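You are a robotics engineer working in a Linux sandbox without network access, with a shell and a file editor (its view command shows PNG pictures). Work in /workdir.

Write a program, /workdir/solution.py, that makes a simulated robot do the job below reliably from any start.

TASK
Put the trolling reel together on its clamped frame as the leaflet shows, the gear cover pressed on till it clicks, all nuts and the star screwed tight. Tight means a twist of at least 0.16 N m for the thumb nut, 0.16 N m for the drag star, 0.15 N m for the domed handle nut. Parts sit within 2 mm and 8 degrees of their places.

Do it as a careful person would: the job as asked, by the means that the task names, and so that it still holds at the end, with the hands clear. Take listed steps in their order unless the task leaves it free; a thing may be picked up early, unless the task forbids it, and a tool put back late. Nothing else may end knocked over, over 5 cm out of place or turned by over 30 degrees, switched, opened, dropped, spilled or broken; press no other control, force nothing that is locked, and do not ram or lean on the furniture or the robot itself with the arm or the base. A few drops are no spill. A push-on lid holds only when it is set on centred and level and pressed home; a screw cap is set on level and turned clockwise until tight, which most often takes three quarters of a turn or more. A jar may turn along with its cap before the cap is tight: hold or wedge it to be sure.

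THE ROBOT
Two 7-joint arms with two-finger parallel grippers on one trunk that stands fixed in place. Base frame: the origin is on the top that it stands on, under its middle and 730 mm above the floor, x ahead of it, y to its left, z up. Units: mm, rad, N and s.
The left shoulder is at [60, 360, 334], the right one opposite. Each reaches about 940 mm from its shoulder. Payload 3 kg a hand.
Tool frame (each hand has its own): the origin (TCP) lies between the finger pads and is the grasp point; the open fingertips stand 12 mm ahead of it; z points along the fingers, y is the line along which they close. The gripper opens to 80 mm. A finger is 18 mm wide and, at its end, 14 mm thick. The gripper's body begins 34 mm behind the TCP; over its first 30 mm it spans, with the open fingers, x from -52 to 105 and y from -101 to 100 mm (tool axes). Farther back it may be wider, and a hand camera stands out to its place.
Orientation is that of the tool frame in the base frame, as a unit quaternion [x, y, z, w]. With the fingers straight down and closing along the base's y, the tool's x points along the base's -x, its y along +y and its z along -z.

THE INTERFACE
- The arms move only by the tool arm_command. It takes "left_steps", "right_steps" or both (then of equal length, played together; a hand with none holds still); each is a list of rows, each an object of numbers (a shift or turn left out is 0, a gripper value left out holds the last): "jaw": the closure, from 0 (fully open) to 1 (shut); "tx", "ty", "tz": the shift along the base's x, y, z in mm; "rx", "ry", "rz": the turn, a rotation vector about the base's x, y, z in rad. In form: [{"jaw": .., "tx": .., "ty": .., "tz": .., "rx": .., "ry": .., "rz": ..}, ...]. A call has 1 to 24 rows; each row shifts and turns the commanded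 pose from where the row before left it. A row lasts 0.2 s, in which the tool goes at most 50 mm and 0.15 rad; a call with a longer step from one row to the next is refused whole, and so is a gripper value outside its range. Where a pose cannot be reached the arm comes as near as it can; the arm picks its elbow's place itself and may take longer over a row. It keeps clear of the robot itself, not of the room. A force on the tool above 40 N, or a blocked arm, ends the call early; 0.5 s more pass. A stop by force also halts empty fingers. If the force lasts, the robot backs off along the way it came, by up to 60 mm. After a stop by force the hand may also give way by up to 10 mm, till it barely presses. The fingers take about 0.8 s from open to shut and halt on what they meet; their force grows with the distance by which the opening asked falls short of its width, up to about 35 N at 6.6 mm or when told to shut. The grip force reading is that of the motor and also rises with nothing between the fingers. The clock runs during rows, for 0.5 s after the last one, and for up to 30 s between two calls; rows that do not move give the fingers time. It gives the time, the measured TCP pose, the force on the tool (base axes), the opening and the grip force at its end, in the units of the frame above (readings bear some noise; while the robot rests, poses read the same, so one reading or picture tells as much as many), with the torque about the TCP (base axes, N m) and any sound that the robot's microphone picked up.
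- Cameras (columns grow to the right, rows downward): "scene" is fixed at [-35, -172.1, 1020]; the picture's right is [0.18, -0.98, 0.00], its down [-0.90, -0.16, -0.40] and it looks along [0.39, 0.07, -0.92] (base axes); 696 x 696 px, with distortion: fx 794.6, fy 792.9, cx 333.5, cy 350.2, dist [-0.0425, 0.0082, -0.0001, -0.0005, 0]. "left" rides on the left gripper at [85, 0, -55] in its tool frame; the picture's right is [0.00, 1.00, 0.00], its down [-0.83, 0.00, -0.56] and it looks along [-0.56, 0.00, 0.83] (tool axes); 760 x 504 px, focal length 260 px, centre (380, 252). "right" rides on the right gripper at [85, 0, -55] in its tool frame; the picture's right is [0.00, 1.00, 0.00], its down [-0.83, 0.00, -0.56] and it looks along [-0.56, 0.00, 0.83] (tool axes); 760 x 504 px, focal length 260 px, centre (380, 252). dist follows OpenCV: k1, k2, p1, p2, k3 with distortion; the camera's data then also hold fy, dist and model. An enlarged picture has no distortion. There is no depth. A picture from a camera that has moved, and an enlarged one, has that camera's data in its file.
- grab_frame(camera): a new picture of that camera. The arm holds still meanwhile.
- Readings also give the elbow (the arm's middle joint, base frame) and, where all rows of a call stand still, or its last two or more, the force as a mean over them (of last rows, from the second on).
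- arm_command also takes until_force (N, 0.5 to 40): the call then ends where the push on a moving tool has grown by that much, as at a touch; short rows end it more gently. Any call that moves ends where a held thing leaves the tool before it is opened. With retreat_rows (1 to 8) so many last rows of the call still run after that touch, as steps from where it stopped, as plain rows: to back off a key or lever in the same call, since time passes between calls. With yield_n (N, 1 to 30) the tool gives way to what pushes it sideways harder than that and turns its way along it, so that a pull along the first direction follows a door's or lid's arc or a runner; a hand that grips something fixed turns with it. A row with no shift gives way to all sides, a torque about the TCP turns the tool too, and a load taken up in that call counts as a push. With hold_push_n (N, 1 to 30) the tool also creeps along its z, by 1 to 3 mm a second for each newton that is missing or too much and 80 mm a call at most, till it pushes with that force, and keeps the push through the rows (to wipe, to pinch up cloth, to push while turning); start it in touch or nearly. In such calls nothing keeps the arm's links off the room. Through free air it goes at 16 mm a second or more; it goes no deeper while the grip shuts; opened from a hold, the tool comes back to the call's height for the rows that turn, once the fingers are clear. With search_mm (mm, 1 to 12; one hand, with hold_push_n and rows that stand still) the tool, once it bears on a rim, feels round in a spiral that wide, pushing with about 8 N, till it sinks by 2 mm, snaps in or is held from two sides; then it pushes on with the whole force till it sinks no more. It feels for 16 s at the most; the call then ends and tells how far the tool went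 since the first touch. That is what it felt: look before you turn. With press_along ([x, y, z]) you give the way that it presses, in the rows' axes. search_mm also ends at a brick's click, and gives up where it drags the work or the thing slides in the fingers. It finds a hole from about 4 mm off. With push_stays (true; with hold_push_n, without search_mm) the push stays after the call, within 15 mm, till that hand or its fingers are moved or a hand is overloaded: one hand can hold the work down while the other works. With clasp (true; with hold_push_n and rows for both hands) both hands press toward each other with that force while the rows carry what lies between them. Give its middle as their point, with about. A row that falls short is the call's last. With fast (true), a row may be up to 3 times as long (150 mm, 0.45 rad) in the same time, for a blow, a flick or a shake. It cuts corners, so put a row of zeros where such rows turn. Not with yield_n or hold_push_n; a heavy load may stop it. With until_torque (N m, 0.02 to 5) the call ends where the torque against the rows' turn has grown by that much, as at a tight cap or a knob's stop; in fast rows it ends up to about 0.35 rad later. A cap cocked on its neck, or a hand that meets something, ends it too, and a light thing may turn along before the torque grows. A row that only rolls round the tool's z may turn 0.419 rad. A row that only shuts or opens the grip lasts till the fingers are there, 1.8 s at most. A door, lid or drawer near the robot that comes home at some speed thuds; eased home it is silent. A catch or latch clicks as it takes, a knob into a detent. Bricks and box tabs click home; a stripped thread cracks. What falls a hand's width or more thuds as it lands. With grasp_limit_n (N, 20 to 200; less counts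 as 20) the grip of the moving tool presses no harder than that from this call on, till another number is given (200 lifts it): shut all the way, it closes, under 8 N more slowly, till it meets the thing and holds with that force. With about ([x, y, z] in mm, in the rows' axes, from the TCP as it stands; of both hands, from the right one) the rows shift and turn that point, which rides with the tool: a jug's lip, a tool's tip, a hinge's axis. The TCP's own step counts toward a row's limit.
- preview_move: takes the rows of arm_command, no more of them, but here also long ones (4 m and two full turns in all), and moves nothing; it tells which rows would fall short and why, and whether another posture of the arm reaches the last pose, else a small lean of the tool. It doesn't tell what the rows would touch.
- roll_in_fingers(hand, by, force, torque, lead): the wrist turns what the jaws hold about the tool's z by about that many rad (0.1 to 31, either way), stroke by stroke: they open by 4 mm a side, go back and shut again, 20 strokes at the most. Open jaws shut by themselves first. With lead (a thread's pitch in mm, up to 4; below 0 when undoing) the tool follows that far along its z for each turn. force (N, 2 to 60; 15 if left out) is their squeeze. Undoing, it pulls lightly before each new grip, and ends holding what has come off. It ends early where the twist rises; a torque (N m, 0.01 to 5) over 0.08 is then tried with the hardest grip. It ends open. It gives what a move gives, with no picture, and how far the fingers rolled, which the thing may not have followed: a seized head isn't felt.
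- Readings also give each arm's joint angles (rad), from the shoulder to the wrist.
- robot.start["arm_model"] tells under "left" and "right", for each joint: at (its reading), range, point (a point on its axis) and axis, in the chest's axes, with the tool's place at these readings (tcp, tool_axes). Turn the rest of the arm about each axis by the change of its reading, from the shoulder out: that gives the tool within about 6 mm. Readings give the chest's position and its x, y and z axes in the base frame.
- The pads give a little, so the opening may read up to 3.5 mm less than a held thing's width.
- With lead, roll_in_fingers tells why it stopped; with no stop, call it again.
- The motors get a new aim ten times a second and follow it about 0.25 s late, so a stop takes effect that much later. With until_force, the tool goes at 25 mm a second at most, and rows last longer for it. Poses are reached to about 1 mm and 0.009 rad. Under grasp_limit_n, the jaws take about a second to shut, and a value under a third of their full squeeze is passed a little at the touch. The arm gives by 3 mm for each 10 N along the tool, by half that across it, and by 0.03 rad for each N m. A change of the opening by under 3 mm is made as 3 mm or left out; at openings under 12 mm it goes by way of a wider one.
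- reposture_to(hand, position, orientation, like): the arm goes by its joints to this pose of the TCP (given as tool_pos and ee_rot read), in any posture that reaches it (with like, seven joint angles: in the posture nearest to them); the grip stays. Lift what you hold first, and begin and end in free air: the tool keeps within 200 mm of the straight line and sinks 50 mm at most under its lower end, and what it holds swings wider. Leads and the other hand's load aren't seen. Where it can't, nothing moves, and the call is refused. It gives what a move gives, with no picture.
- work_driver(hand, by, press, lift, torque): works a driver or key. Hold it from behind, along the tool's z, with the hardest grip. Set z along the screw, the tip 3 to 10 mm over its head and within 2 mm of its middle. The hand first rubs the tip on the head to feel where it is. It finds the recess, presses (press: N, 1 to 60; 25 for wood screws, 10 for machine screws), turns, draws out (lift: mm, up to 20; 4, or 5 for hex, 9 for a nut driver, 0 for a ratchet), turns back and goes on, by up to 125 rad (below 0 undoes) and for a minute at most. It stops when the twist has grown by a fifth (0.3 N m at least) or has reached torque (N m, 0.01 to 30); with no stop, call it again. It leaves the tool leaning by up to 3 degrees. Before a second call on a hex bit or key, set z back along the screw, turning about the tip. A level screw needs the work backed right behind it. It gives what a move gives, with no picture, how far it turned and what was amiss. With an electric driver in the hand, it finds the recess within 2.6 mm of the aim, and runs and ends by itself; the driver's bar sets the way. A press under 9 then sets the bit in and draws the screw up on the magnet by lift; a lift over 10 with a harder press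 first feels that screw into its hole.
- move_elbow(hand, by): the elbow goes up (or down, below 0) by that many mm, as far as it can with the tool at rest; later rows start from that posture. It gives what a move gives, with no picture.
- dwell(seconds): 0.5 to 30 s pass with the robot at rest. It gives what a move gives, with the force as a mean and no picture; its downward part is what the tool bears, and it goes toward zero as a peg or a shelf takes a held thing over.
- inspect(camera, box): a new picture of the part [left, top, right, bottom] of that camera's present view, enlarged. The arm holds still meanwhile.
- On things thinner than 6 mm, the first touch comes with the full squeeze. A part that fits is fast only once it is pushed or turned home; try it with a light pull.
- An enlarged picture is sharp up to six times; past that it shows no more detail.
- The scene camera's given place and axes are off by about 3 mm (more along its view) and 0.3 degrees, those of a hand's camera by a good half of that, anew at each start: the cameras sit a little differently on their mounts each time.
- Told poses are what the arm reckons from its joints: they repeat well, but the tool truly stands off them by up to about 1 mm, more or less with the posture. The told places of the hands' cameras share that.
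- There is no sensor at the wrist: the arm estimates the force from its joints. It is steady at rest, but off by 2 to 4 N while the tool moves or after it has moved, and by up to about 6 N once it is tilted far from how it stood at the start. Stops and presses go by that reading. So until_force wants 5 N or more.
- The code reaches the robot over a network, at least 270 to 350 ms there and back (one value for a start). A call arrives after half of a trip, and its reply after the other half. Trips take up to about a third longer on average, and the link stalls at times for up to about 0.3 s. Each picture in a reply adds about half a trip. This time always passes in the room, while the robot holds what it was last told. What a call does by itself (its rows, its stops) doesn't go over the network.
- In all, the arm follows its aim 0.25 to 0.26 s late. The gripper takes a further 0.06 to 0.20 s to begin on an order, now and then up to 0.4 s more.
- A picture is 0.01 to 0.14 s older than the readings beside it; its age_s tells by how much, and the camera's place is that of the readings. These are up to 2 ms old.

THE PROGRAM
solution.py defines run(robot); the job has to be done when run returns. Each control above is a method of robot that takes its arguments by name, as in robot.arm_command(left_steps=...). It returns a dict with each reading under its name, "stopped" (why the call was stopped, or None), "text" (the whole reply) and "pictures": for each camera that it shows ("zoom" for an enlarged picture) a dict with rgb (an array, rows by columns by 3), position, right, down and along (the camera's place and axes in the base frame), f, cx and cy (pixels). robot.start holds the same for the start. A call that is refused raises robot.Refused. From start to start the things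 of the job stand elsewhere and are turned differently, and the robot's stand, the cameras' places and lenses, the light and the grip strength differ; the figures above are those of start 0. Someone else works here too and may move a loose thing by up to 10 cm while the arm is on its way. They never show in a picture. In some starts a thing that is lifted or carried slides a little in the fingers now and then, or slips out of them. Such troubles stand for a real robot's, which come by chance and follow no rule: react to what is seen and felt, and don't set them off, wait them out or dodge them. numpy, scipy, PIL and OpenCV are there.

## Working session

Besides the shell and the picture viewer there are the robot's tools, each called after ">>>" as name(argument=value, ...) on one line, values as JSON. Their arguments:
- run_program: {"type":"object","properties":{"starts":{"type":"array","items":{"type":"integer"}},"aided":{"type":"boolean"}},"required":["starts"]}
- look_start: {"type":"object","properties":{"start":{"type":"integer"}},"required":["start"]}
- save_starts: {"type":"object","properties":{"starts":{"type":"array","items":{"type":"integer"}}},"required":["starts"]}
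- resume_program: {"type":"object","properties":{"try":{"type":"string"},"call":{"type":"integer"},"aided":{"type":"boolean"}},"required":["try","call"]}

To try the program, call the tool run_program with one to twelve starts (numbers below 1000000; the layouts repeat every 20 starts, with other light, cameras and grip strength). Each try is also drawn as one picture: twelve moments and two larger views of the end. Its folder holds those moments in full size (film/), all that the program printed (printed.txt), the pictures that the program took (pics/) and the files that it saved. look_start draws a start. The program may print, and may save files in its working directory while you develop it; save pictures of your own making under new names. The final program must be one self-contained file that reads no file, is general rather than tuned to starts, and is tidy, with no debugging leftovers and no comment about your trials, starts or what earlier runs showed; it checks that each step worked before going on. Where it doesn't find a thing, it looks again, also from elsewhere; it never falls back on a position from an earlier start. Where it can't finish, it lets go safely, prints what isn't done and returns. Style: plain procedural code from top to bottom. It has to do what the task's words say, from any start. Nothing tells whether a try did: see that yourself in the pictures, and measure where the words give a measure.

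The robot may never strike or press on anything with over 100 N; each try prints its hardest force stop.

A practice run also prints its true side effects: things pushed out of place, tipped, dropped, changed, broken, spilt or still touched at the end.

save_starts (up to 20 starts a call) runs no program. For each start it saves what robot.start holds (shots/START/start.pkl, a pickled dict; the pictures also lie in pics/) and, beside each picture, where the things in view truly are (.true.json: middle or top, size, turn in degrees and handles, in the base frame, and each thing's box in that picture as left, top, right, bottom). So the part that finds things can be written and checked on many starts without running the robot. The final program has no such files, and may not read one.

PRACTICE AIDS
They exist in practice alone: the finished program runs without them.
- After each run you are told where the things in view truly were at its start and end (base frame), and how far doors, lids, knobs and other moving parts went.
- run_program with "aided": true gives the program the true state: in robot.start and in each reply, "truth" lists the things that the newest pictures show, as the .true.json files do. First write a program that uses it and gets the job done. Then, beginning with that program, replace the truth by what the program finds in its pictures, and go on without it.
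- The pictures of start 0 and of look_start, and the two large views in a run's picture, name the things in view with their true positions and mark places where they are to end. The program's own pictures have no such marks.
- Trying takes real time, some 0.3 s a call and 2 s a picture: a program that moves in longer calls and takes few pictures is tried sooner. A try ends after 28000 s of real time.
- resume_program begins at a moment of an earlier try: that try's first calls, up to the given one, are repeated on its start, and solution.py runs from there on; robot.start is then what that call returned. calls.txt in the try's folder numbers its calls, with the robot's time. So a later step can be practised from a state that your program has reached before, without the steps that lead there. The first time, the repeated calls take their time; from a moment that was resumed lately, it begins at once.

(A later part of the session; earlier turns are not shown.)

```bash
cd /workdir; cat dev/src/c_fit.py dev/src/c_find.py
```

```text
# ---------------------------------------------------------------------------------------------------- pictures

BRIGHTNESS = np.log(np.arange(256, dtype=np.float32) + 16)


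def view_of(picture, camera):
    """A picture with its camera's told pose. The camera's name picks the correction of that pose."""
    pose = shift(*(picture["position"] + job.biases[camera]))
    pose[:3, :3] = Rotation.from_matrix(np.transpose([picture[axis] for axis in ("right", "down", "along")])).as_matrix()
    levels = [np.ascontiguousarray(picture["rgb"], np.uint8)]
    for _ in range(3):
        levels.append(cv2.pyrDown(levels[-1]))
    return SimpleNamespace(told=pose, camera=camera, f=picture["f"], centre=np.array([picture["cx"], picture["cy"]]) - 0.5,
                           levels=levels, size=np.array(levels[0].shape[1::-1]), blockers=[])


def eye_of(view):
    return view.told @ job.mounts[view.camera]


def pixels(view, local):
    """Where points in the camera's frame lie in the picture."""
    return view.centre + view.f * local[..., :2] / np.maximum(local[..., 2:], 1)


def in_picture(view, spots, border=3):
    return ((spots > border) & (spots < view.size - border)).all(-1)


def colours(view, spots, level=0):
    return cv2.remap(view.levels[level], (spots / 2 ** level).astype(np.float32), None, cv2.INTER_LINEAR,
                     borderMode=cv2.BORDER_REPLICATE)


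def edges_in(view, shape, pose, others=()):
    """The shape's edges that a view shows. Others are pairs of a shape and its pose that may be in the way."""
    eye = eye_of(view)
    edges = seen_edges(shape, placed(inverse(pose), eye[:3, 3]))
    edges = edges[in_picture(view, pixels(view, placed(inverse(eye) @ pose, edges[:, 0])))]
    for other, place in [*others, *view.blockers]:
        edges = edges[~hidden(other, placed(inverse(place) @ pose, edges[:, 0]), placed(inverse(place), eye[:3, 3]))]
    return edges


def probe(view, pose, edges, reach):
    """Looks for the picture's edges across those of the model, up to the reach.

    Gives for each piece of edge its place and the way across it in the camera's frame, its length in the picture,
    and how far off in mm the picture's edges lie, with their worth from 0 to 1.
    """
    into = inverse(eye_of(view)) @ pose
    local = placed(into, edges[:, 0])
    spots = pixels(view, local)
    runs = pixels(view, local + edges[:, 1] @ into[:3, :3].T) - spots
    along = unit(runs)
    across = along[:, ::-1] * [1, -1]
    grain = np.median(local[:, 2]) / view.f
    step = max(reach / grain / 6, 0.7)
    level = int(np.clip(np.log2(step) + 0.3, 0, 3))
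    count = int(np.ceil(reach / grain / step)) + 2
    offsets = step * np.arange(-count, count + 1)
    lines = spots[:, None] + offsets[:, None] * across[:, None]
    sides = [BRIGHTNESS[colours(view, lines + side * max(step, 1.2) * along[:, None], level)] for side in (-1, 0, 1)]
    profile = sum(sides) / 3
    strength = norm(profile[:, 2:] - profile[:, :-2]) - 0.7 * norm(sides[2] - sides[0])[:, 1:-1]
    before, middle, after = strength[:, :-2], strength[:, 1:-1], strength[:, 2:]
    between = (0.5 * (after - before) / np.maximum(2 * middle - before - after, 1e-6)).clip(-1, 1)
    peak = (middle >= before) & (middle > after) & (middle > 0)
    return SimpleNamespace(local=local, ways=np.c_[across, -(across * local[:, :2]).sum(1) / local[:, 2]], lengths=norm(runs),
                           misses=(offsets[2:-2] + step * between) * local[:, 2:] / view.f,
                           worth=peak * middle ** 2 / (middle ** 2 + 0.12 ** 2))


def fit(shape, pose, views, spread, reaches, others=(), axes=np.eye(3), mount=False):
    """Moves the shape till its edges lie on those of the views, and gives that pose.

    The spread tells how far the pose may be off along and about the axes. With mount, the camera's own place on
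    the hand is corrected too.
    """
    firmness = 1 / np.r_[spread, np.array([2, 2, 2, 0.005, 0.005, 0.005]) if mount else np.full(6, 1e-6)] ** 2
    total = np.zeros(12)
    for reach in reaches:
        shown = [(view, edges_in(view, shape, pose, others)) for view in views]
        for _ in range(3):
            normal, pull, middle = np.diag(firmness), -firmness * total, placed(pose, shape.middle)
            for view, edges in [pair for pair in shown if len(pair[1]) > 5]:
                found, eye = probe(view, pose, edges, reach), eye_of(view)
                worth = found.worth ** 2 * np.exp(-(found.misses / reach) ** 2)
                misses = found.misses[np.arange(len(edges)), worth.argmax(1)]
                weights = worth.max(1) / (1 + (3 * misses / reach) ** 2) * found.lengths / found.lengths.sum() * 600 / reach ** 2
                turned = found.ways @ eye[:3, :3].T
                slopes = np.c_[turned @ axes, np.cross(placed(eye, found.local) - middle, turned) @ axes,
                               -found.ways, -np.cross(found.local, found.ways)]
                normal += slopes.T @ (slopes * weights[:, None])
                pull += slopes.T @ (weights * misses)
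            step = np.linalg.solve(normal, pull)
            total += step
            pose = shift(*(middle + axes @ step[:3])) @ turn(*(axes @ step[3:6])) @ shift(*-middle) @ pose
            if mount:
                job.mounts[views[0].camera] = job.mounts[views[0].camera] @ shift(*step[6:9]) @ turn(*step[9:])
    return pose


# ---------------------------------------------------------------------------------------------------- finding parts

CELL, LEVEL, WAYS = 2.0, 4.0, 6  # the edge volume's cell, the step between its levels and its number of directions
FLOORS = (0, 8, 16)  # heights that a loose part may rest at


def flattened(view, corner, size, cell, height=0.0):
    """The view as it would lie on a level plane, with x down the rows, and where it covers that plane."""
    into = inverse(eye_of(view)) @ shift(*corner, height)
    lens = np.array([[view.f, 0, view.centre[0]], [0, view.f, view.centre[1]], [0, 0, 1]])
    warp = lens @ np.c_[cell * into[:3, 1], cell * into[:3, 0], into[:3, 3]]
    level = int(np.clip(np.log2(cell * view.f / eye_of(view)[2, 3]), 0, 3))
    warp[:2] /= 2 ** level
    source, how = view.levels[level], cv2.INTER_LINEAR | cv2.WARP_INVERSE_MAP
    covered = cv2.warpPerspective(np.ones(source.shape[:2], np.uint8), warp, tuple(size[::-1]), flags=how)
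    return cv2.warpPerspective(source, warp, tuple(size[::-1]), flags=how, borderMode=cv2.BORDER_REPLICATE), covered


def edge_volume(views, corner, size, levels):
    """For each level, direction and cell: how well the views agree that an edge runs there."""
    layers, border = [], 90
    for view in views:
        eye, start = eye_of(view)[:3, 3], corner - border
        flat, covered = flattened(view, start, 2 * size + 2 * border, CELL / 2)
        flat = cv2.GaussianBlur(BRIGHTNESS[flat], (0, 0), 0.6)
        slopes = [cv2.Sobel(flat, -1, *order) / 4 for order in ((0, 1), (1, 0))]
        xx, xy, yy = [np.einsum("ijk,ijk->ij", slopes[a], slopes[b]) for a, b in ((0, 0), (0, 1), (1, 1))]
        strengths = [np.sqrt(np.abs(xx * np.sin(way) ** 2 - xy * np.sin(2 * way) + yy * np.cos(way) ** 2))
                     for way in np.linspace(0, np.pi, WAYS, endpoint=False, dtype=np.float32)]
        away = norm(start + CELL * grid(*map(np.arange, size + border)) - eye[:2]).reshape(size + border) / eye[2]
        weight = 255 * cv2.erode(covered, np.ones((5, 5)))[::2, ::2] / (1 + away ** 2) ** 3
        maps = [(strength - strengths[way - WAYS // 2] - cv2.GaussianBlur(strength, (0, 0), 2.5) / 2).clip(0) ** 2
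                for way, strength in enumerate(strengths)]
        maps = [cv2.dilate(square / (square + 0.12 ** 2), np.ones((3, 3)))[::2, ::2] * weight for square in maps]
        layers.append((eye, np.array([*maps, weight]).astype(np.uint8)))
    volume = np.zeros((levels, WAYS, *size), np.uint8)
    for level in range(levels):
        total = np.zeros((WAYS + 1, *size), np.float32)
        for eye, maps in layers:
            scale = eye[2] / max(eye[2] - level * LEVEL, 1)
            offset = ((scale - 1) * (corner - eye[:2]) + border) / CELL
            warp = np.array([[scale, 0, offset[1]], [0, scale, offset[0]]])
            for summed, source in zip(total, maps):
                summed += cv2.warpAffine(source, warp, tuple(size[::-1]), flags=cv2.INTER_LINEAR | cv2.WARP_INVERSE_MAP)
        volume[level] = 255 * total[:-1] / (total[-1] + 5)
    return volume


def rests(kind):
    """The ways a part may rest on the plane z = 0 with its middle over the origin, in groups of all its turns."""
    shape = SHAPES[kind]
    step = min(20 * DEG, 4 / shape.radius)
    for lean in (0, *LYING.get(kind, ())):
        period = (360 if lean else PERIODS.get(kind, 1)) * DEG
        pose = turn(y=lean * DEG) @ shift(*-shape.middle)
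        pose[2, 3] -= placed(pose, shape.skin)[:, 2].min()
        yield [turn(z=yaw) @ pose for yaw in np.linspace(0, period, int(np.ceil(period / step)), endpoint=False)]


def hunches(kind, volume, corner, floors, count):
    """The poses in which the part's edges, as seen from above, find most support in the volume."""
    shape, size = SHAPES[kind], np.array(volume.shape[2:])
    pad = int(shape.radius / CELL) + 2
    under = cells(corner + CELL * grid(*map(np.arange, size)).reshape(*size, 2))
    lowest, highest = -widened(-job.ground, 4)[under], widened(job.fixed, 0.7 * shape.radius)[under]
    floors = {floor: (lowest < floor + 4) & (highest > floor - 4) for floor in floors}
    for poses in rests(kind):
        edges = seen_edges(shape, placed(inverse(poses[0]), [1, 1, 300]))
        edges = edges[np.abs(unit(edges[:, 1]) @ poses[0][2, :3]) < 0.5]
        edges = edges[np.linspace(0, len(edges) - 1, min(len(edges), 64)).astype(int)]
        poses = [(shift(z=floor) @ pose, fits) for pose in poses for floor, fits in floors.items()]
        best, which = np.zeros(size, np.uint16), np.zeros(size, np.uint16)
        for number, (pose, fits) in enumerate(poses):
            along = edges[:, 1] @ pose[:3, :3].T
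            ways = np.rint(np.arctan2(along[:, 1], along[:, 0]) / np.pi * WAYS).astype(int) % WAYS
            total = np.zeros(size + 2 * pad, np.uint16)
            for (x, y, level), way in zip(np.rint(placed(pose, edges[:, 0]) / [CELL, CELL, LEVEL]).astype(int), ways):
                total[pad - x:pad - x + size[0], pad - y:pad - y + size[1]] += volume[min(level, len(volume) - 1), way]
            total = total[pad:-pad, pad:-pad] * fits
            which[total > best] = number
            best = np.maximum(best, total)
        for _ in range(count):
            spot = np.unravel_index(best.argmax(), best.shape)
            if best[spot]:
                yield shift(*(corner + CELL * np.array(spot))) @ poses[which[spot]][0]
            cv2.circle(best, (int(spot[1]), int(spot[0])), 5, 0, -1)


def in_sight(point, eyes, heights):
    """From which of the eyes nothing on the height map hides the point."""
    rays = point + np.linspace(0.2, 1, 40)[:, None, None] * (eyes - point)
    return (rays[..., 2] > heights[cells(rays)] - 6).all(0)


def best_views(views, point, count):
    """The views that show the point largest and most nearly from above."""
    def merit(view):
        local = placed(inverse(eye_of(view)), point)
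        upward = unit(eye_of(view)[:3, 3] - point)[2]
        shown = local[2] > 0 and in_picture(view, pixels(view, local), 8) and in_sight(point, eye_of(view)[None, :3, 3], job.ground)[0]
        return shown * upward * view.f / norm(local)

    return [view for view in sorted(views, key=merit)[:-count - 1:-1] if merit(view) > 0]


def agreement(shape, pose, views, slack, others=()):
    """From 0 to 1: how well the shape's edges lie on those of the views, in every direction alike."""
    matched, total = np.zeros(4), np.full(4, 1e-6)
    for view in views:
        edges = edges_in(view, shape, pose, others)
        if len(edges) > 5:
            found = probe(view, pose, edges, 2 * slack)
            worth = (found.worth * np.exp(-0.5 * (found.misses / slack) ** 2)).max(1)
            runs = edges[:, 1] @ pose[:3, :3].T @ eye_of(view)[:3, :3]
            lengthwise = (pose[:3, 1] @ eye_of(view)[:3, :3])[:2] @ [1, 1j]
            ways = np.rint(np.angle(runs[:, :2] @ [1, 1j] * np.conj(lengthwise)) * 4 / np.pi).astype(int) % 4
            matched += np.bincount(ways, found.lengths * worth, 4)
            total += np.bincount(ways, found.lengths, 4)
    return np.exp(np.average(np.log(matched / total + 0.02), weights=np.sqrt(total)))


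def refined(kind, pose, views, spread, reaches, others=(), axes=np.eye(3)):
    """Fits a part, first coarsely and then with its teeth. Gives its pose and how well that matches."""
    shape = SHAPES[kind]
    if kind in TEETH and pose[2, 2] > 0.8:
        count, shape = TEETH[kind]
        pose, reaches = fit(shape, pose, views, spread, reaches[:-1], others, axes), (1.0, 0.7)
        pose = max((pose @ turn(z=step * np.pi / 2 / count) for step in range(4)),
                   key=lambda tried: agreement(shape, tried, views, 0.4, others))
    pose = fit(shape, pose, views, spread, reaches, others, axes)
    return pose, agreement(shape, pose, views, 0.5, others)


def likeness(kind, pose, views):
    """From 0 to 1: how far the part has its colour, for which glare may stand, and its dark spots."""
    upright, spots, alike = pose[2, 2] > 0.8, DARK_SPOTS.get(kind, []), []
    for view in views:
        points = placed(inverse(eye_of(view)) @ pose, [*spots, *SHAPES[kind].skin[::3]])
        seen = colours(view, pixels(view, points)[None])[0].astype(float)
        red, green, blue = np.median(seen, axis=0)
        coldest, warmest, darkest, brightest = TINTS[kind]
        warmth, brightness = (red - blue) / (red + blue + 10), max(red, green, blue)
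        tinted = (coldest < warmth < warmest or brightness > 235) and darkest <= brightness < brightest
        spotted = not spots or seen[:len(spots)].max() < 90
        alike.append((0.5 + 0.5 * tinted) * (0.6 + 0.4 * spotted if upright or kind == "handle" else 0.85))
    return np.mean(alike)


def footing(kind, pose):
    """From 0 to 1: how well the part in this pose rests on something without reaching into it."""
    points = placed(pose, SHAPES[kind].skin)
    sunk = (job.ground[cells(points)] - points[:, 2]).clip(0)
    afloat = (points[:, 2] - job.fixed[cells(points)]).min()
    return 1 / (1 + (np.percentile(sunk, 95) / 4) ** 2) * (0.7 + 0.3 / (1 + (max(afloat, 0) / 4) ** 4))


def candidates(kinds, views, low, high, wide):
    """Poses that parts of these kinds may have between two corners of the table, each with its score, the best first."""
    size, found = np.ceil((high - low) / CELL).astype(int), []
    tallest = max(2 * SHAPES[kind].radius for kind in kinds)
    volume = edge_volume(views, low, size, int(min(tallest + max(FLOORS), 104) / LEVEL) + 1)
    for kind in kinds:
        searches = [(FLOORS, COUNTS.get(kind, 1) + 4)] if wide else [([floor], 2) for floor in FLOORS]
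        for pose in [pose for floors, count in searches for pose in hunches(kind, volume, low, floors, count)]:
            near = best_views(views, placed(pose, SHAPES[kind].middle), 4)
            if near:
                pose, score = refined(kind, pose, near, [3, 3, 1.5, 0.07, 0.07, 0.1], (4, 2, 1.2))
                found.append(SimpleNamespace(kind=kind, pose=pose, score=score * likeness(kind, pose, near) * footing(kind, pose)))
    return sorted(found, key=lambda part: -part.score)


def body(part):
    return placed(part.pose, SHAPES[part.kind].skin)


def middle_of(part):
    return placed(part.pose, SHAPES[part.kind].middle)


def overlap(first, second):
    """Whether two parts would take up the same room."""
    ground = [{tuple(cell) for cell in np.rint(body(part)[:, :2] / 3)} for part in (first, second)]
    return len(ground[0] & ground[1]) > 0.25 * min(map(len, ground))


def chosen(found, known=()):
    """The best candidates that fit together with the known parts, no more of a kind than there are."""
    parts = list(known)
    for part in sorted(found, key=lambda part: -part.score * SHAPES[part.kind].radius ** 0.2):
        if sum(other.kind == part.kind for other in parts) < COUNTS.get(part.kind, 1) and not any(overlap(part, other) for other in parts):
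            parts.append(part)
    return parts


def turned_about(point, vector):
    return shift(*point) @ turn(*vector) @ shift(*-np.asarray(point))


def pinned_down(kind, views, point, reach=20.0):
    """The part of this kind near the point, fitted finely to close views, or None."""
    shape, fits = SHAPES[kind], []
    found = candidates([kind], views, point[:2] - reach - shape.radius, point[:2] + reach + shape.radius, False)
    found = [part for part in found if norm(placed(part.pose, shape.middle) - point) < reach + 10]
    for part in [part for part in found if part.pose[2, 2] > 0.8][:2] + [part for part in found if part.pose[2, 2] <= 0.8][:2]:
        middle = placed(part.pose, shape.middle)
        if part.pose[2, 2] > 0.8:
            level = shift(*middle) @ turn(z=np.arctan2(part.pose[1, 0], part.pose[0, 0])) @ shift(*-shape.middle)
            seeds = [(level, 0.003)] + [(turned_about(middle, (0.25 * np.cos(way), 0.25 * np.sin(way), 0)) @ level, 0.15)
                                        for way in np.arange(6) * 60 * DEG]
        else:
            seeds = [(turned_about(middle, (0, 0, way)) @ part.pose, 0.1) for way in np.arange(8) * 45 * DEG]
        for seed, lean in seeds:
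            pose, score = refined(kind, seed, views, [3, 3, 3, lean, lean, 0.2], (np.clip(shape.radius / 6, 3, 8), 3, 1.5, 0.6))
            score *= likeness(kind, pose, views) * footing(kind, pose) * (1 if lean < 0.01 else 0.97 if shape.radius > 30 else 0.88)
            fits.append(SimpleNamespace(kind=kind, pose=pose, score=score))
    return max(fits, key=lambda part: part.score, default=None)
```

```bash
cd /workdir; cat dev/src/d_arm.py
```

```text
# ---------------------------------------------------------------------------------------------------- the arm

HANDS = ("right", "left")
CAMERA = np.array([[0, -0.8266, -0.5628, 85], [1, 0, 0, 0], [0, -0.5628, 0.8266, -55], [0, 0, 0, 1]])
HAND_BOXES = [((-21, -101, -64), (21, 101, -34)), ((-32, -103, -104), (32, 103, -50)), ((-52, -22, -104), (-21, 22, -45)),
              ((32, -8, -92), (70, 8, -58)), ((66, -14, -80), (105, 14, -36))]
FINGER_BOXES = [((-9, 0, -8), (9, 14, 12)), ((-10.5, 5, -20), (10.5, 20, -8)), ((-10.5, 5, -34), (10.5, 27, -20))]
HAND_CORNERS = np.array([(0, -100, -70), (0, 100, -70), (100, 0, -60), (0, 0, 0)])
MARGINS = (2, 4, 8, 16)  # clearances that a pose is graded by


def call(name, **given):
    try:
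        reply = getattr(job.robot, name)(**given)
    except job.robot.Refused as reason:
        raise Setback(f"the robot refused: {reason}") from None
    if "left_tool_pos" in reply:
        job.readings = reply
    return reply


def reading(name):
    return np.array(job.readings[f"{job.hand}_{name}"], float)


def tool():
    pose = shift(*(reading("tool_pos") + job.biases[job.hand]))
    pose[:3, :3] = Rotation.from_quat(reading("ee_rot")).as_matrix()
    return pose


def other_hand():
    return HANDS[1 - HANDS.index(job.hand)]


def shoulder(hand):
    return np.add(job.arms[hand]["point"][0], job.chest)


def chain(joints):
    """For rows of joint angles: the joints' axes, points on them and the tool's poses."""
    arm = job.arms[job.hand]
    poses = np.tile(shift(*job.chest), (len(joints), 1, 1))
    axes, points = [], []
    for angles, axis, point in zip((joints - arm["at"]).T, unit(np.array(arm["axis"])), np.array(arm["point"])):
        axes.append(poses[:, :3, :3] @ axis)
        points.append(poses[:, :3, :3] @ point + poses[:, :3, 3])
        step = np.tile(np.eye(4), (len(joints), 1, 1))
        step[:, :3, :3] = Rotation.from_rotvec(np.outer(angles, axis)).as_matrix()
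        step[:, :3, 3] = point - step[:, :3, :3] @ point
        poses = poses @ step
    home = shift(*arm["tcp"])
    home[:3, :3] = np.transpose(arm["tool_axes"])
    return np.stack(axes, 1), np.stack(points, 1), poses @ home


def postures(poses):
    """Joint angles with the elbow up for tool poses, and whether they reach them with some travel to spare."""
    poses = np.reshape(poses, (-1, 4, 4))
    side = 1 if job.hand == "right" else -1
    wrist = poses[:, :3, 3] - 207 * poses[:, :3, 2] - shoulder(job.hand)
    bearing = np.arctan2(wrist[:, 1], wrist[:, 0])
    joints = np.tile([0, 0.1, 0, 2.1, 0, 0.9, 0], (len(poses), 1))
    joints[:, 0] = side * bearing
    joints[:, 6] = side * (bearing - np.arctan2(-poses[:, 0, 1], poses[:, 1, 1]))
    for _ in range(20):
        axes, points, reached = chain(joints)
        error = np.c_[(poses - reached)[:, :3, 3] / 300,
                      Rotation.from_matrix(poses[:, :3, :3] @ reached[:, :3, :3].transpose(0, 2, 1)).as_rotvec(),
                      -joints[:, 2]]
        slopes = np.concatenate([np.cross(axes, reached[:, None, :3, 3] - points) / 300, axes,
                                 np.tile(np.eye(7)[:, 2:3], (len(poses), 1, 1))], 2)
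        step = np.linalg.solve(slopes @ slopes.transpose(0, 2, 1) + 1e-3 * np.eye(7), slopes @ error[..., None])[..., 0]
        joints += step / np.maximum(1, np.abs(step).max(1, keepdims=True) / 0.5)
    low, high = np.transpose(job.arms[job.hand]["range"])
    middle = (low[6] + high[6]) / 2
    joints[:, 6] = middle + wrapped(joints[:, 6] - middle)
    inside = (joints > low + [0.1, 0.1, 0, 0.55, 1.0, 0.7, 0.08]) & (joints < high - [0.1, 0.1, 0, 0.1, 1.0, 0.1, 0.08])
    return joints, inside.all(1) & (norm(error) < 0.01)


def box_skin(low, high, spacing):
    points = grid(*[np.linspace(a, b, int(np.ceil((b - a) / spacing)) + 1) for a, b in zip(low, high)])
    return points[((points == low) | (points == high)).any(1)]


def finger_boxes(opening, spared=0.0):
    """The boxes of both fingers, without a layer of their inner sides."""
    boxes = np.array(FINGER_BOXES, float)
    boxes[..., 1] = boxes[..., 1].clip(spared) + opening / 2
    return np.sort(np.vstack([boxes, boxes * [1, -1, 1]]), 1)


HAND_POINTS = np.vstack([box_skin(*box, 6) for box in HAND_BOXES] + [prism(-160, -104, circle(45)).edges[::2, 0]])


def update_maps(without=None):
    """Draws the obstacle maps anew from the fixtures and the parts, each widened by its margin."""
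    heights = np.maximum(job.fixed, job.unseen)
    for part in job.parts + job.reel:
        if part is not without:
            points = body(part)
            np.maximum.at(heights, cells(points), points[:, 2])
    job.maps = {margin: widened(heights, margin) for margin in MARGINS}
    job.link_maps = {}
    for hand in HANDS:
        (foot_x, foot_y), others = cells(shoulder(hand)), job.maps[16].copy()
        others[:foot_x + 56, foot_y - 60:foot_y + 60] = 0  # the arm keeps its links off its own foot by itself
        job.link_maps[hand] = cv2.dilate(others, np.ones((41, 41)))


def headroom(heights, poses, points):
    """How far the lowest of the points stays above the height map, for each pose."""
    gaps = []
    for some in np.array_split(poses, 1 + len(poses) // 64):
        world = points @ some[:, :3, :3].transpose(0, 2, 1) + some[:, None, :3, 3]
        gaps.append((world[..., 2] - heights[cells(world)]).min(1))
    return np.concatenate(gaps)


def clearance(poses, joints, opening, load=None):
    """The widest of MARGINS by which hand, arm and load pass all obstacles in each pose, or 0."""
    points = chain(joints)[1]
    links = np.stack([poses[:, :3, 3] - 210 * poses[:, :3, 2]]
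                     + [points[:, 3] + share * (points[:, 4] - points[:, 3]) for share in (0.25, 0.5, 0.75, 1)], 1)
    corners = HAND_CORNERS @ poses[:, :3, :3].transpose(0, 2, 1) + poses[:, None, :3, 3]
    free = ((links[..., 2] - job.link_maps[job.hand][cells(links)] > 60).all(1)
            & (norm(links[..., :2] - shoulder(other_hand())[:2]) > 200).all(1)
            & (norm((corners - shoulder(other_hand())) * [1, 1, 0.8]) > 160).all(1))
    grade = np.zeros(len(poses))
    for margin in MARGINS:
        fingers = np.vstack([box_skin(*box, 4) for box in finger_boxes(opening, min(margin + 1.5, 13))])
        for shape, above in ((fingers, -0.6 if margin < 16 else 8), (HAND_POINTS, min(margin, 8)), (load, min(margin, 8))):
            if shape is not None and free.any():
                free[free] = headroom(job.maps[margin], poses[free], shape) > above
        grade[free] = margin
    return grade


def graded(poses, opening, load=None):
    """The postures for an array of poses of any shape, and their clearances, which are 0 out of reach."""
    flat = np.reshape(poses, (-1, 4, 4))
    joints, reached = postures(flat)
    grade = np.zeros(len(flat))
    if reached.any():
        grade[reached] = clearance(flat[reached], joints[reached], opening, load)
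    return joints.reshape(*np.shape(poses)[:-2], 7), grade.reshape(np.shape(poses)[:-2])


def effort(poses, joints):
    """A cost for going to each pose. It grows with the joints' travel, and with each failure near that pose."""
    cost = np.abs(joints - reading("joint angles")).max(1) / 4
    for hand, failed in job.failures:
        near = (norm(poses[:, :3, 3] - failed[:3, 3]) < 60) & (norm(poses[:, :3, 0] - failed[:3, 0]) < 0.6)
        cost += 3 * (hand == job.hand) * near * (1 + (norm(poses[:, :3, 2] - failed[:3, 2]) < 0.1))
    return cost


def row_count(start, goal, pace=48.0, twist=0.145):
    move, spin = difference(start, goal)
    return max(norm(move) / pace, norm(spin) / twist)


def rows_between(start, goal, pace=48.0, twist=0.145):
    count = max(1, int(np.ceil(row_count(start, goal, pace, twist))))
    return [dict(zip(("tx", "ty", "tz", "rx", "ry", "rz"), np.hstack(difference(start, goal)) / count)) for _ in range(count)]


def rows_down(depth, pace):
    return rows_between(np.eye(4), shift(z=-depth), pace)


def jaw_row(opening):
    return {"jaw": 1 - min(opening, 80) / 80}


def play(rows, **how):
    """Runs rows of any number. The reply is that of the last call; a stop ends them."""
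    for first in range(0, len(rows), 24):
        reply = call("arm_command", **{job.hand + "_steps": rows[first:first + 24]}, **how)
        if reply["stopped"]:
            break
    return reply


def checked(reply):
    if reply["stopped"]:
        raise Setback(f"the hand was stopped: {reply['stopped']}")


def settle(goal):
    """Takes the tool straight to a pose nearby, and corrects it till it is there."""
    for _ in range(3):
        checked(play(rows_between(tool(), goal)))
        move, spin = difference(tool(), goal)
        if norm(move[:2]) < 0.5 and norm(spin) < 0.008:
            break
    if norm(move) > 3 or norm(spin) > 0.04:
        raise Setback("the hand fell short of its pose")


def corner(pose, joints, height):
    """A pose in reach at the height over the given one, and its posture. Near the shoulder it lies farther out."""
    if pose[2, 3] >= height:
        return pose, joints
    outward = unit((pose[:3, 3] - shoulder(job.hand)) * [1, 1, 0])
    poses = [shift(*(out * outward + [0, 0, height - pose[2, 3]])) @ pose for out in (0, 15, 30, 50, 80, -20, -50)]
    found, reached = postures(poses)
    reached &= np.abs(found[:, 6] - joints[6]) < 2
    return (poses[reached.argmax()], found[reached.argmax()]) if reached.any() else (pose, joints)


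def swing(first, last):
    """The tool's poses, about a row apart, while the joints go evenly from one posture to another."""
    poses = chain(np.linspace(first, last, 21))[2]
    count = 20 * max(row_count(*pair) for pair in zip(poses, poses[1:]))
    return list(chain(np.linspace(first, last, int(1.1 * count) + 2)[1:])[2])


def passable(poses):
    """Whether the robot itself finds that the tool can go through the poses."""
    poses = [tool(), poses[0], *poses[1:-2][::1 + len(poses) // 20], *poses[-2:]]
    rows = [rows_between(*pair, 4000, 4)[0] for pair in zip(poses, poses[1:])]
    return "fall short" not in call("preview_move", **{job.hand + "_steps": rows})["text"]


def route(start, goal, opening, load):
    """The lowest clear way up, across by the joints and down: the poses from its first corner to its second."""
    first, last = reading("joint angles"), postures(goal)[0][0]
    lowest = 0
    if norm(goal[:2, 3] - start[:2, 3]) > 130:  # a long way also passes over parts that may have been moved into it
        lowest = max([body(part)[:, 2].max() for part in job.parts] + [45]) + 12 + (15 if load is None else load[:, 2].max())
    for margin, height in product((16, 4), lowest + np.array([0, 40, 70, 110, 150, 190, 230, 280, 340, 400])):
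        (lifted, second), (above, third) = corner(start, first, height), corner(goal, last, height)
        sweep = np.vstack([np.linspace(first, second, 20), np.linspace(third, last, 20),
                           np.linspace(second, third, 8 + int(40 * np.abs(third - second).max()))])
        poses = np.vstack([np.linspace(start, lifted, 20), np.linspace(above, goal, 20), chain(sweep[40:])[2]])
        aside = [norm(poses[:, :2, 3] - end[:2, 3]) + 100 * norm(poses[:, :3, 0] - end[:3, 0]) for end in (start, goal)]
        needed = np.select([aside[0] < 5, np.minimum(*aside) < 30], [0, 2], margin)
        grades = np.r_[clearance(poses[:20], sweep[:20], reading("grip_width"), load), clearance(poses[20:], sweep[20:], opening, load)]
        if (grades >= needed).all():
            across = [lifted, *swing(second, third)[:-1], above]
            if passable([*across, goal]):
                return across
    raise Setback("there is no clear way for the hand")


def raise_elbow():
    if chain(postures(tool())[0])[1][0, 3, 2] - reading("elbow")[2] > 15:
        checked(call("move_elbow", hand=job.hand, by=300))


def travel(goal, opening=None):
    """Takes the tool to a pose by a clear way, with what it holds. Empty fingers go to the opening as it sets off."""
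    job.aim, start = goal, tool()
    load = placed(inverse(job.held.grip), thinned(SHAPES[job.held.part.kind].skin, 3)) if job.held else None
    poses = route(start, goal, opening or reading("grip_width"), load)
    rows = rows_between(start, poses[0]) if poses[0][2, 3] > start[2, 3] else []
    if opening and abs(opening - reading("grip_width")) > 2:
        rows.append(jaw_row(opening))
    if rows:
        checked(play(rows))
    checked(play([row for pair in zip(poses, poses[1:]) for row in rows_between(*pair)]))
    raise_elbow()
    if row_count(tool(), poses[-1]) > 0.1:
        settle(poses[-1])
    if poses[-1][2, 3] > goal[2, 3]:
        checked(play(rows_between(tool(), goal)))


def travel_to_best(poses, costs, opening=None, margin=4):
    """Goes to the cheapest of the poses that the hand can get to, and gives its number."""
    joints, grade = graded(poses, opening or reading("grip_width"))
    for _ in range(6):
        total = np.where(grade >= margin, costs + effort(poses, joints) + 8 / np.maximum(grade, 1), np.inf)
        if np.isinf(total.min()):
            break
        try:
            travel(poses[total.argmin()], opening)
            return total.argmin()
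        except Setback:
            job.failures.append((job.hand, job.aim))
            grade[total.argmin()] = 0
            if job.readings["stopped"]:
                raise
    raise Setback("the hand found no place to go to")


def park():
    """Takes the working hand out of the way, to its own side, and farther back if the frame stands close to its shoulder."""
    side, foot = 1 if job.hand == "left" else -1, shoulder(job.hand)[:2]
    places = [(115, 600, 350)] * int(norm(job.frame[:2, 3] - foot) < 350) + [(bearing, 400, 400) for bearing in (85, 70, 55, 40, 25)]
    poses = [shift(*foot, height) @ turn(z=side * bearing * DEG) @ shift(x=out) @ downward(0) for bearing, out, height in places]
    travel_to_best(np.array(poses), 2.0 * np.arange(len(poses)), margin=16)


def use(hand):
    if hand != job.hand:
        park()
        job.hand = hand
```

```bash
cd /workdir; cat dev/src/e_plan.py dev/src/f_look.py
```

```text
# ---------------------------------------------------------------------------------------------------- planning

YAWS = np.arange(0, 360, 15)
ENDS, SIDES = np.array([90, 270]), np.array([0, 180])  # turns of the tool that close it along a part's x, or along its y
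# Ways to hold each part: turns of the tool, the place between the pads, the fingertips' height over the part's bottom.
# A part is put on the reel in the first of its ways; the others serve to get it out of a tight place.
GRIPS = {"foot": [(np.r_[ENDS, SIDES], (0, 0), 40)], "pillar": [(YAWS, (0, 0), 39)], "spool": [(YAWS, (0, 0), 68)],
         "head plate": [(YAWS, SHAFT, 35)], "thumb nut": [(YAWS, (0, 0), 2.5)], "main gear": [(YAWS, (0, 0), 1.5)],
         "pinion": [(YAWS, (0, 0), 2.5)], "black washer": [(YAWS, (0, 0), -2)], "steel washer": [(YAWS, (0, 0), -2)],
         "sleeve": [(YAWS, (0, 0), 3)], "star": [(YAWS[::4], (0, 0), 1.5)], "domed nut": [(YAWS, (0, 0), 2.5)],
         "cover": [(np.r_[SIDES, SIDES + 12, SIDES - 12], (0, 0), 11),
                   (np.r_[SIDES + 24, SIDES - 24], (0, 0), 11), (np.r_[ENDS, ENDS + 15, ENDS - 15], (-8.3, 0), 11)],
         "handle": [(ENDS, (0, 0), 0.5), *[(YAWS, (0, y), 10) for y in (-48, 48)]]}
PITCHES = (0, 10, -10, 20, -20, 30, -30, 38, -38, 45, -45, 52, -52, 58)
ROUND = ("pillar", "spool", "thumb nut", "main gear", "pinion", "black washer", "steel washer", "sleeve", "star", "domed nut")
REVERSIBLE = ("foot", "pillar", "pinion", "sleeve")  # these may stand on either end


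def leaflet_steps():
    """The leaflet's steps, in order.

    Each has its part's seat, the depth by which the part is let down on to it and how far it may be left to slide by
    itself. A threaded part also has its thread's lead and the height that it is then screwed down by.
    """
    steps = [("foot", RODS[0], 30, 75, 0), *[("pillar", rod, 30, 75, 10) for rod in RODS[1:]], ("spool", (0, 0), 21, 76, 0),
             ("head plate", (0, 0), 86, 27, 0), *[("thumb nut", rod, 99, 6, 0, 0.8, 5) for rod in RODS],
             ("main gear", SHAFT, 96, 60, 24), ("pinion", (0, 0), 94, 19, 14), ("black washer", SHAFT, 106, 50, 18),
             ("steel washer", SHAFT, 109, 47, 15), ("sleeve", SHAFT, 112, 44, 9), ("cover", SHAFT, 95.5, 61, 9),
             ("star", SHAFT, 134, 22, 0, 1.0, 6), ("handle", SHAFT, 141, 15, 0), ("domed nut", SHAFT, 152, 4, 0, 1.0, 6)]
    return [SimpleNamespace(kind=kind, seat=job.frame @ shift(*place, height), depth=depth, drop=drop, thread=thread, part=None)
            for kind, place, height, depth, drop, *thread in steps]


def grip_pose(place, tips, yaw, pitch):
    """The tool's pose on a part, with the fingers' lowest corner at the height of the tips."""
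    depth = 12 - 7 * np.cos(pitch) ** 4  # where the part's axis crosses the middle of the pads
    return (shift(*place, tips + (12 - depth) * np.cos(pitch) + 9 * abs(np.sin(pitch))) @ downward(yaw, pitch)
            @ shift(z=-depth))


def pinched(kind, grip):
    """The part's width between the pads, or 0 if they miss it or if the hand would touch it elsewhere."""
    points = placed(inverse(grip), SHAPES[kind].skin)
    near = (np.abs(points - [0, 0, 1.75]) < [9, 42, 9.75]).all(1)
    if near.sum() < 8 or abs(points[near, 1].max() + points[near, 1].min()) > 3:
        return 0
    width = np.ptp(points[near, 1])
    boxes = np.vstack([finger_boxes(width + 2), np.add(HAND_BOXES, [[-3], [3]])])
    return 0 if ((points[:, None] > boxes[:, 0]) & (points[:, None] < boxes[:, 1])).all(2).any() else width


def grips_on(part):
    """The grips that suit the part as it lies, each with the tool's pose over it."""
    shape, top, ways = SHAPES[part.kind], body(part)[:, 2].max(), []
    ends = [part.pose] + [part.pose @ turned_about(shape.middle * [0, 0, 1], (np.pi, 0, 0))] * (part.kind in REVERSIBLE)
    for end, (number, (yaws, place, height)) in product(ends, enumerate(GRIPS[part.kind])):
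        for yaw, pitch in product(yaws, PITCHES):
            grip = grip_pose(place, height, yaw * DEG, pitch * DEG)
            if (end @ grip)[2, 2] > -0.45 or abs((end @ grip)[2, 1]) > 0.3 or not (width := pinched(part.kind, grip)):
                continue
            tips = grid([-9, 0, 9], np.outer([-1, 1], width / 2 + np.array([0, 7, 14, 20])).ravel(), [12])
            rise = max(0.0, 0.7 - headroom(job.ground, (end @ grip)[None], tips)[0])
            pose = shift(z=rise) @ end @ grip
            if rise == 0 or abs(pinched(part.kind, inverse(end) @ pose) - width) < 2:
                over = shift(z=max(24, top + 12 - placed(pose, tips)[:, 2].min())) @ pose
                ways.append(SimpleNamespace(end=end, grip=inverse(end) @ pose, over=over, width=width, yaw=yaw, pitch=pitch,
                                            grounded=rise > 0, final=number == 0 and abs(pitch) <= 52))
    return ways


def picks(ways):
    """Those of the grips that the working hand can get to, each with its opening and cost; the cheapest first."""
    found = []
    for width, play_room in product({round(way.width / 2) * 2 for way in ways}, (14, 7)):
        alike, opening = [way for way in ways if round(way.width / 2) * 2 == width], min(width + play_room, 80)
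        poses = np.array([np.linspace(way.end @ way.grip, way.over, 3) for way in alike])
        joints, grade = graded(poses, opening)
        costs = effort(poses[:, 2], joints[:, 2]) + 10 / grade.min(1).clip(1, 8) + (14 - play_room) / 5
        found += [SimpleNamespace(**vars(way), hand=job.hand, opening=opening, cost=cost + abs(way.pitch) / 6)
                  for way, cost, margins, angles in zip(alike, costs, grade, joints) if margins.min() and np.ptp(angles[:, 6]) < 1]
    return sorted(found, key=lambda way: way.cost)


def puts(seats, depth, drop, grip, width):
    """The ways to let a part down on to one of the seats, the cheapest first. Each tells how far short to let go."""
    shorts = np.unique(np.linspace(0, drop, 4))
    poses = np.array([[shift(z=rise) @ seat @ grip for rise in (*shorts, (drop + depth) / 2, depth + 10)] for seat in seats])
    joints, grade = graded(poses, width + 7)
    ways = []
    for seat, angles, margins, cost in zip(seats, joints, grade, effort(poses[:, -1], joints[:, -1])):
        ways += [SimpleNamespace(seat=seat, short=short, cost=cost + 10 / min(margins[number:].min(), 8) + short / 5)
                 for number, short in enumerate(shorts) if margins[number:].min() and np.ptp(angles[number:, 6]) < 1]
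    return sorted(ways, key=lambda way: way.cost)


def reel_puts(step, grip, width):
    turns = YAWS if step.kind in ROUND else SIDES if step.kind == "handle" else [0]
    return puts([step.seat @ turn(z=yaw * DEG) for yaw in turns], step.depth, step.drop, grip, width)


def by_hands(function, *given):
    """The ways that the function finds for either hand, the cheapest first. A change of hands costs extra."""
    working, ways = job.hand, []
    for job.hand in HANDS:
        ways += [SimpleNamespace(**{**vars(way), "hand": job.hand, "cost": way.cost + 0.5 * (job.hand != working)})
                 for way in function(*given)]
    job.hand = working
    return sorted(ways, key=lambda way: way.cost)


def direct_picks(grips, step):
    """The picks from which the working hand can go on to put the part on the reel, with the cost of both."""
    found, put_costs = [], {}
    for way in picks([way for way in grips if way.final]):
        if found and way.cost > min(other.cost for other in found) - 1:
            break
        key = (way.pitch, 0 if step.kind in ROUND else way.yaw)
        if key not in put_costs:
            put_costs[key] = [put.cost for put in reel_puts(step, way.grip, way.width)[:1]]
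        found += [SimpleNamespace(**{**vars(way), "cost": way.cost + cost, "spot": None}) for cost in put_costs[key]]
    return found


def free_spots(kind, near):
    """Level places with room for a part of this kind, apart from each other; open ones near the point first."""
    size = int(SHAPES[kind].radius + 8) // 2 * 2 + 1
    level = cv2.dilate(job.maps[2], np.ones((size, size))) == cv2.erode(job.ground, np.ones((size, size)))
    room = np.minimum(MAP_CELL * cv2.distanceTransform(np.uint8(job.maps[2] < 32), cv2.DIST_L2, 3), 130)
    spots = placed(job.frame, grid(np.arange(-200, 171, 10), np.arange(-330, 291, 10), [0]))
    spots[:, 2] = job.ground[cells(spots)]
    reach = norm(spots[:, :2] - shoulder(job.hand)[:2])
    costs = norm(spots - near) / 150 - room[cells(spots)] / 25 + (np.abs(reach - 550) - 200).clip(0) / 20
    found = []
    for spot in spots[np.argsort(costs)]:
        if level[cells(spot)] and spot[2] < 10 and all(norm(spot - other) > 70 for other in found):
            found.append(spot)
    return found


def aside_puts(kind, spot, grip, width):
    """The ways to stand a part on a spot. A squat part in a steep grip is set down leaning, and rights itself."""
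    shape, pitch = SHAPES[kind], np.arcsin(grip[2, 0])
    lean = 0 if kind in ("foot", "pillar") else (-pitch - 18 * DEG).clip(0, 24 * DEG)
    rest = turn(*lean * grip[:3, 1]) @ shift(*-shape.middle)
    rest[2, 3] -= placed(rest, shape.skin)[:, 2].min()
    return puts([shift(*spot) @ turn(z=yaw * DEG) @ rest for yaw in YAWS], 25, 0, grip, width)


def levelled(kind, pose):
    """The pose that a part takes when it is let go in this one."""
    shape = SHAPES[kind]
    x, y, _ = placed(pose, shape.middle)
    return (shift(x, y, placed(pose, shape.skin)[:, 2].min()) @ turn(z=yaw_of(pose))
            @ shift(*-shape.middle[:2]))


def aside_picks(grips, part, step):
    """The best pick from which the working hand can stand the part where it can be taken to the reel next."""
    ways = list({(way.pitch, way.final): way for way in reversed(picks(grips))}.values())
    for spot, way in product(free_spots(part.kind, part.pose[:3, 3])[:8], sorted(ways, key=lambda way: way.cost)[:3]):
        for put in aside_puts(part.kind, spot, way.grip, way.width)[:1 if part.kind in ROUND else 12:3]:
            onward = by_hands(direct_picks, grips_on(SimpleNamespace(kind=part.kind, pose=levelled(part.kind, put.seat))), step)
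            if onward:
                return [SimpleNamespace(**{**vars(way), "cost": way.cost + put.cost + onward[0].cost, "spot": put.seat})]
    return []


def plan_for(part, step, aside):
    """The best way to take the part: for the reel if that can be done, or else to stand it elsewhere first."""
    update_maps(without=part)
    grips = grips_on(part)
    ways = (not aside and by_hands(direct_picks, grips, step)) or by_hands(aside_picks, grips, part, step)
    update_maps()
    return ways[0] if ways else None


def shut_in(part, steps):
    """Whether the part will be much harder to take than now, once the reel has grown up to its step."""
    before = steps[:max(number for number, step in enumerate(steps) if step.kind == part.kind)]
    grips, parts, reel, costs = grips_on(part), job.parts, job.reel, []
    later = [other for other in parts if other.kind == part.kind or all(step.kind != other.kind for step in before)]
    for job.parts, job.reel in ((later, [SimpleNamespace(kind=step.kind, pose=step.seat) for step in before]), (parts, reel)):
        update_maps(without=part)
        costs.append(min([way.cost for way in by_hands(picks, grips)], default=99))
    return costs[0] > costs[1] + 4


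def screw_grip(step, pose, yaw, pitch):
    """The tool's pose for screwing the part, which stands in this pose. On the head plate it keeps a little higher."""
    _, place, tips = GRIPS[step.kind][0]
    height = max(pose[2, 3] + tips, step.seat[2, 3] + 3.5 if step.kind == "thumb nut" else 0)
    return shift(*step.seat[:2, 3]) @ grip_pose(place, height, yaw, pitch)


def strokes(step, opening):
    """The clear strokes for screwing the step's part: pitch, first yaw and sweep. The cheapest come first."""
    pose, spacing = step.part.pose, 60 if step.kind == "star" else 5  # the fingers go between the star's arms
    yaws, found = yaw_of(pose) + np.arange(0, 360, 5) * DEG, []
    for pitch in np.array(PITCHES[:7]) * DEG:
        poses = np.array([[screw_grip(step, shift(z=rise) @ step.seat, yaw, pitch) for rise in (-step.thread[1], 0, 20)] for yaw in yaws])
        joints, grade = graded(poses, opening)
        clear = (grade.min(1) >= 4) & (np.abs(joints[:, 0, 6] - np.roll(joints[:, 0, 6], 1)) < 1)
        for first, cost in list(enumerate(effort(poses[:, 2], joints[:, 2])))[::spacing // 5]:
            sweep = 5 * (np.argmin(np.r_[clear[first - np.arange(61)], False]) - 1) // spacing * spacing
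            if sweep >= 25:
                found.append(SimpleNamespace(pitch=pitch, yaw=yaws[first], sweep=sweep * DEG, cost=cost / 2 + 400 / sweep + 8 * abs(pitch)))
    return sorted(found, key=lambda stroke: stroke.cost)


# ---------------------------------------------------------------------------------------------------- looking

ON_TABLE = (1e-3, 1e-5, 1e-5)  # the spread of height and lean for what stands flat on the table
SMALL = ("thumb nut", "pinion", "sleeve", "domed nut")  # these may be mistaken for each other from afar


def picture(point, radius):
    """An enlarged picture of the point's surroundings from the working hand."""
    lens = job.robot.start["pictures"][job.hand]
    size, local = np.array(lens["rgb"].shape[1::-1]), placed(inverse(tool() @ CAMERA), point)
    half = np.clip(lens["f"] * radius * norm(local) / local[2] ** 2 / size[1], 1 / 12, 1 / 2) * size
    middle = (lens["f"] * local[:2] / local[2] + [lens["cx"], lens["cy"]]).clip(half, size - half)
    reply = call("inspect", camera=job.hand, box=np.r_[middle - half, middle + half].astype(int).tolist())
    view = view_of(reply["pictures"]["zoom"], job.hand)
    fingers = [prism(low[2], high[2], oblong(low[0], high[0], low[1], high[1])) for low, high in finger_boxes(reading("grip_width"))]
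    view.blockers = [(solid(*fingers), tool())]
    return view


def look(point, radius, distance, slant=0.0, unlike=None):
    """Takes the hand's camera to a clear place, about that far from the point and at that slant, and takes a picture.

    Unlike is a view whose line of sight is to be avoided.
    """
    poses, costs = [], []
    for yaw, pitch, ray, farther in product(YAWS[::2], (0, 15, 30, 45, -15), (5, 20, 35), (1, 1.4)):
        pose = downward(yaw * DEG, pitch * DEG)
        way = pose[:3, :3] @ [np.sin(ray * DEG), 0, -np.cos(ray * DEG)]
        poses.append(shift(*(point + farther * distance * way - pose[:3, :3] @ CAMERA[:3, 3])) @ pose)
        cut_off = max(np.arctan(radius / distance / farther) - (ray + 10) * DEG, 0)
        costs.append(abs(np.arccos(way[2].clip(0, 1)) - slant) * 6 + abs(pitch) / 45 + ray / 70 + 4 * (farther - 1) + 6 * cut_off)
    poses = np.array(poses)
    eyes = (poses @ CAMERA)[:, :3, 3]
    costs += 5 * ~in_sight(point, eyes, job.maps[2])
    if unlike:
        costs += 15 * (0.55 - norm(unit(eyes - point) - unit(eye_of(unlike)[:3, 3] - point))).clip(0)
    travel_to_best(poses, costs, 80)
    return picture(point, radius)


def two_looks(point, radius, slant):
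    first = look(point, radius, 110 + 1.5 * radius / 2, slant)
    return [first, look(point, radius, 110 + 1.5 * radius / 2, 40 * DEG, first)]


def find_frame():
    """Finds the frame roughly by its square base, from high above."""
    job.ground = job.fixed = robot_map()
    job.unseen = LEAFLET_TOP + 15
    update_maps()
    for hand in HANDS[::-1]:
        job.hand = hand
        park()
    for hand, places in (("right", (-400, -100)), ("left", (400, 100)), ("right", (-550, -250, 50))):
        use(hand)
        views = [look(np.array([340.0, y, 0]), 300, 500 - 40 * (len(job.failures) % 3)) for y in places]
        job.ground = job.fixed = np.zeros(MAP_SHAPE, np.float32)
        found = candidates(["stand"], views, np.array([100, min(places) - 250]), np.array([600, max(places) + 250]), True)
        job.ground = job.fixed = robot_map()
        poses = [shift(*part.pose[:2, 3]) @ turn(z=wrapped(yaw_of(part.pose), np.pi / 2)) for part in found]
        poses = [fit(SHAPES["stand"], pose, views, [8, 8, *ON_TABLE, 0.1], (10, 5, 2.5)) for pose in poses]
        scores = [agreement(SHAPES["stand"], pose, views, 1.3) for pose in poses]
        if max(scores, default=0) > 0.5:
            return poses[np.argmax(scores)]
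    raise Setback("the frame was not found")


def calibrate():
    """Looks at the frame from all sides, to learn how the working hand's camera sits. Gives the frame's pose and the views."""
    side, foot, views = 1 if job.hand == "right" else -1, shoulder(job.hand) * [1, 1, 0], []
    away = job.frame[:3, 3] - foot
    for height, yaw in ((240, 0), (240, 150), (140, 150), (140, 60), (140, -30)):
        choices = grid(np.arange(-120, 121, 20), (0, 20, -20, 40, -40))
        poses = [shift(*(foot + away + out * unit(away) + [0, 0, height]))
                 @ downward(np.arctan2(away[1], away[0]) + side * (yaw + more) * DEG) for out, more in choices]
        travel_to_best(np.array(poses), np.abs(choices) @ [0.05, 0.1], 80)
        views.append(picture(placed(job.frame, [0, 0, 60]), 75))
    pose = fit(SHAPES["frame"], job.frame, views, [10, 10, *ON_TABLE, 0.05], (12, 6))
    pose = fit(SHAPES["frame"], pose, views, [5, 5, *ON_TABLE, 0.05], (6, 3, 1.5, 0.8, 0.6), mount=True)
    if agreement(SHAPES["frame"], pose, views, 0.5) < 0.3:
        raise Setback("the frame does not look as it should")
    return pose, views


def set_frame(pose):
    job.frame = pose
    job.ground, job.fixed = fixture_map([]), fixture_map(PEGS)
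    update_maps()


def nearest_hand(point):
    return min(HANDS, key=lambda hand: norm(shoulder(hand) - point))


def survey(views=()):
    """Looks over the whole workplace, each time from other places, and lists the loose parts anew."""
    use(nearest_hand(job.frame[:3, 3]))
    job.surveys += 1
    aside = 40 * (job.surveys > 1) * np.array([np.cos(2.4 * job.surveys), np.sin(2.4 * job.surveys), 0])
    views = list(views)
    for row, x in enumerate((-230, -40, 150)):
        views += [look(placed(job.frame, [x, y, 0]) + aside, 170, 330) for y in (-250, 0, 250)[::(-1) ** row]]
    kinds = [kind for kind in GRIPS if sum(part.kind == kind for part in job.reel) < COUNTS.get(kind, 1)]
    found = candidates(kinds, views, job.frame[:2, 3] - [330, 380], job.frame[:2, 3] + [290, 340], True)
    for part, (kind, place) in product(found, job.mistakes):
        part.score *= 0.5 if part.kind == kind and norm(middle_of(part) - place) < 15 else 1
    job.parts = chosen([part for part in found if part.score > 0.1], job.reel)[len(job.reel):]
    job.unseen, job.stale = 0, False
    update_maps()


def examine(part):
    """Looks at a loose part from close by and corrects its pose. A part that is not there is struck off the list."""
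    point = middle_of(part)
    views = two_looks(point, SHAPES[part.kind].radius + 15, 0)
    found = pinned_down(part.kind, views, point)
    rivals = [pinned_down(kind, views, point, 8) for kind in SMALL if part.kind in SMALL and kind != part.kind]
    if not found or found.score < max([0.35] + [rival.score - 0.05 for rival in rivals if rival]):
        job.mistakes.append((part.kind, point))
        job.stale = True
        raise Setback(f"the {part.kind} is not where it was seen")
    part.pose = found.pose
    update_maps()
    return views


def seen_on_reel(step, pose, rises):
    """Looks at the step's part on the reel. Gives its pose, which is the given one or higher by about one of the rises."""
    shape = SHAPES[step.kind]
    others = [(SHAPES[part.kind], part.pose) for part in job.reel if part is not step.part]
    views = two_looks(placed(pose, shape.middle), shape.radius + 10, 40 * DEG)
    fits = [refined(step.kind, shift(z=rise) @ pose @ turn(z=yaw), views, [0.5, 0.5, 1.5, 0.01, 0.01, 0.1], (2, 1, 0.6), others)
            for rise, yaw in product(rises, np.arange(0, 60, 12) * DEG if step.kind == "star" else [0])]
    found, score = max(fits, key=lambda pair: pair[1] * (1.15 if abs(pair[0][2, 3] - pose[2, 3]) < 1 else 1))
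    return found if score > 0.2 else None
```

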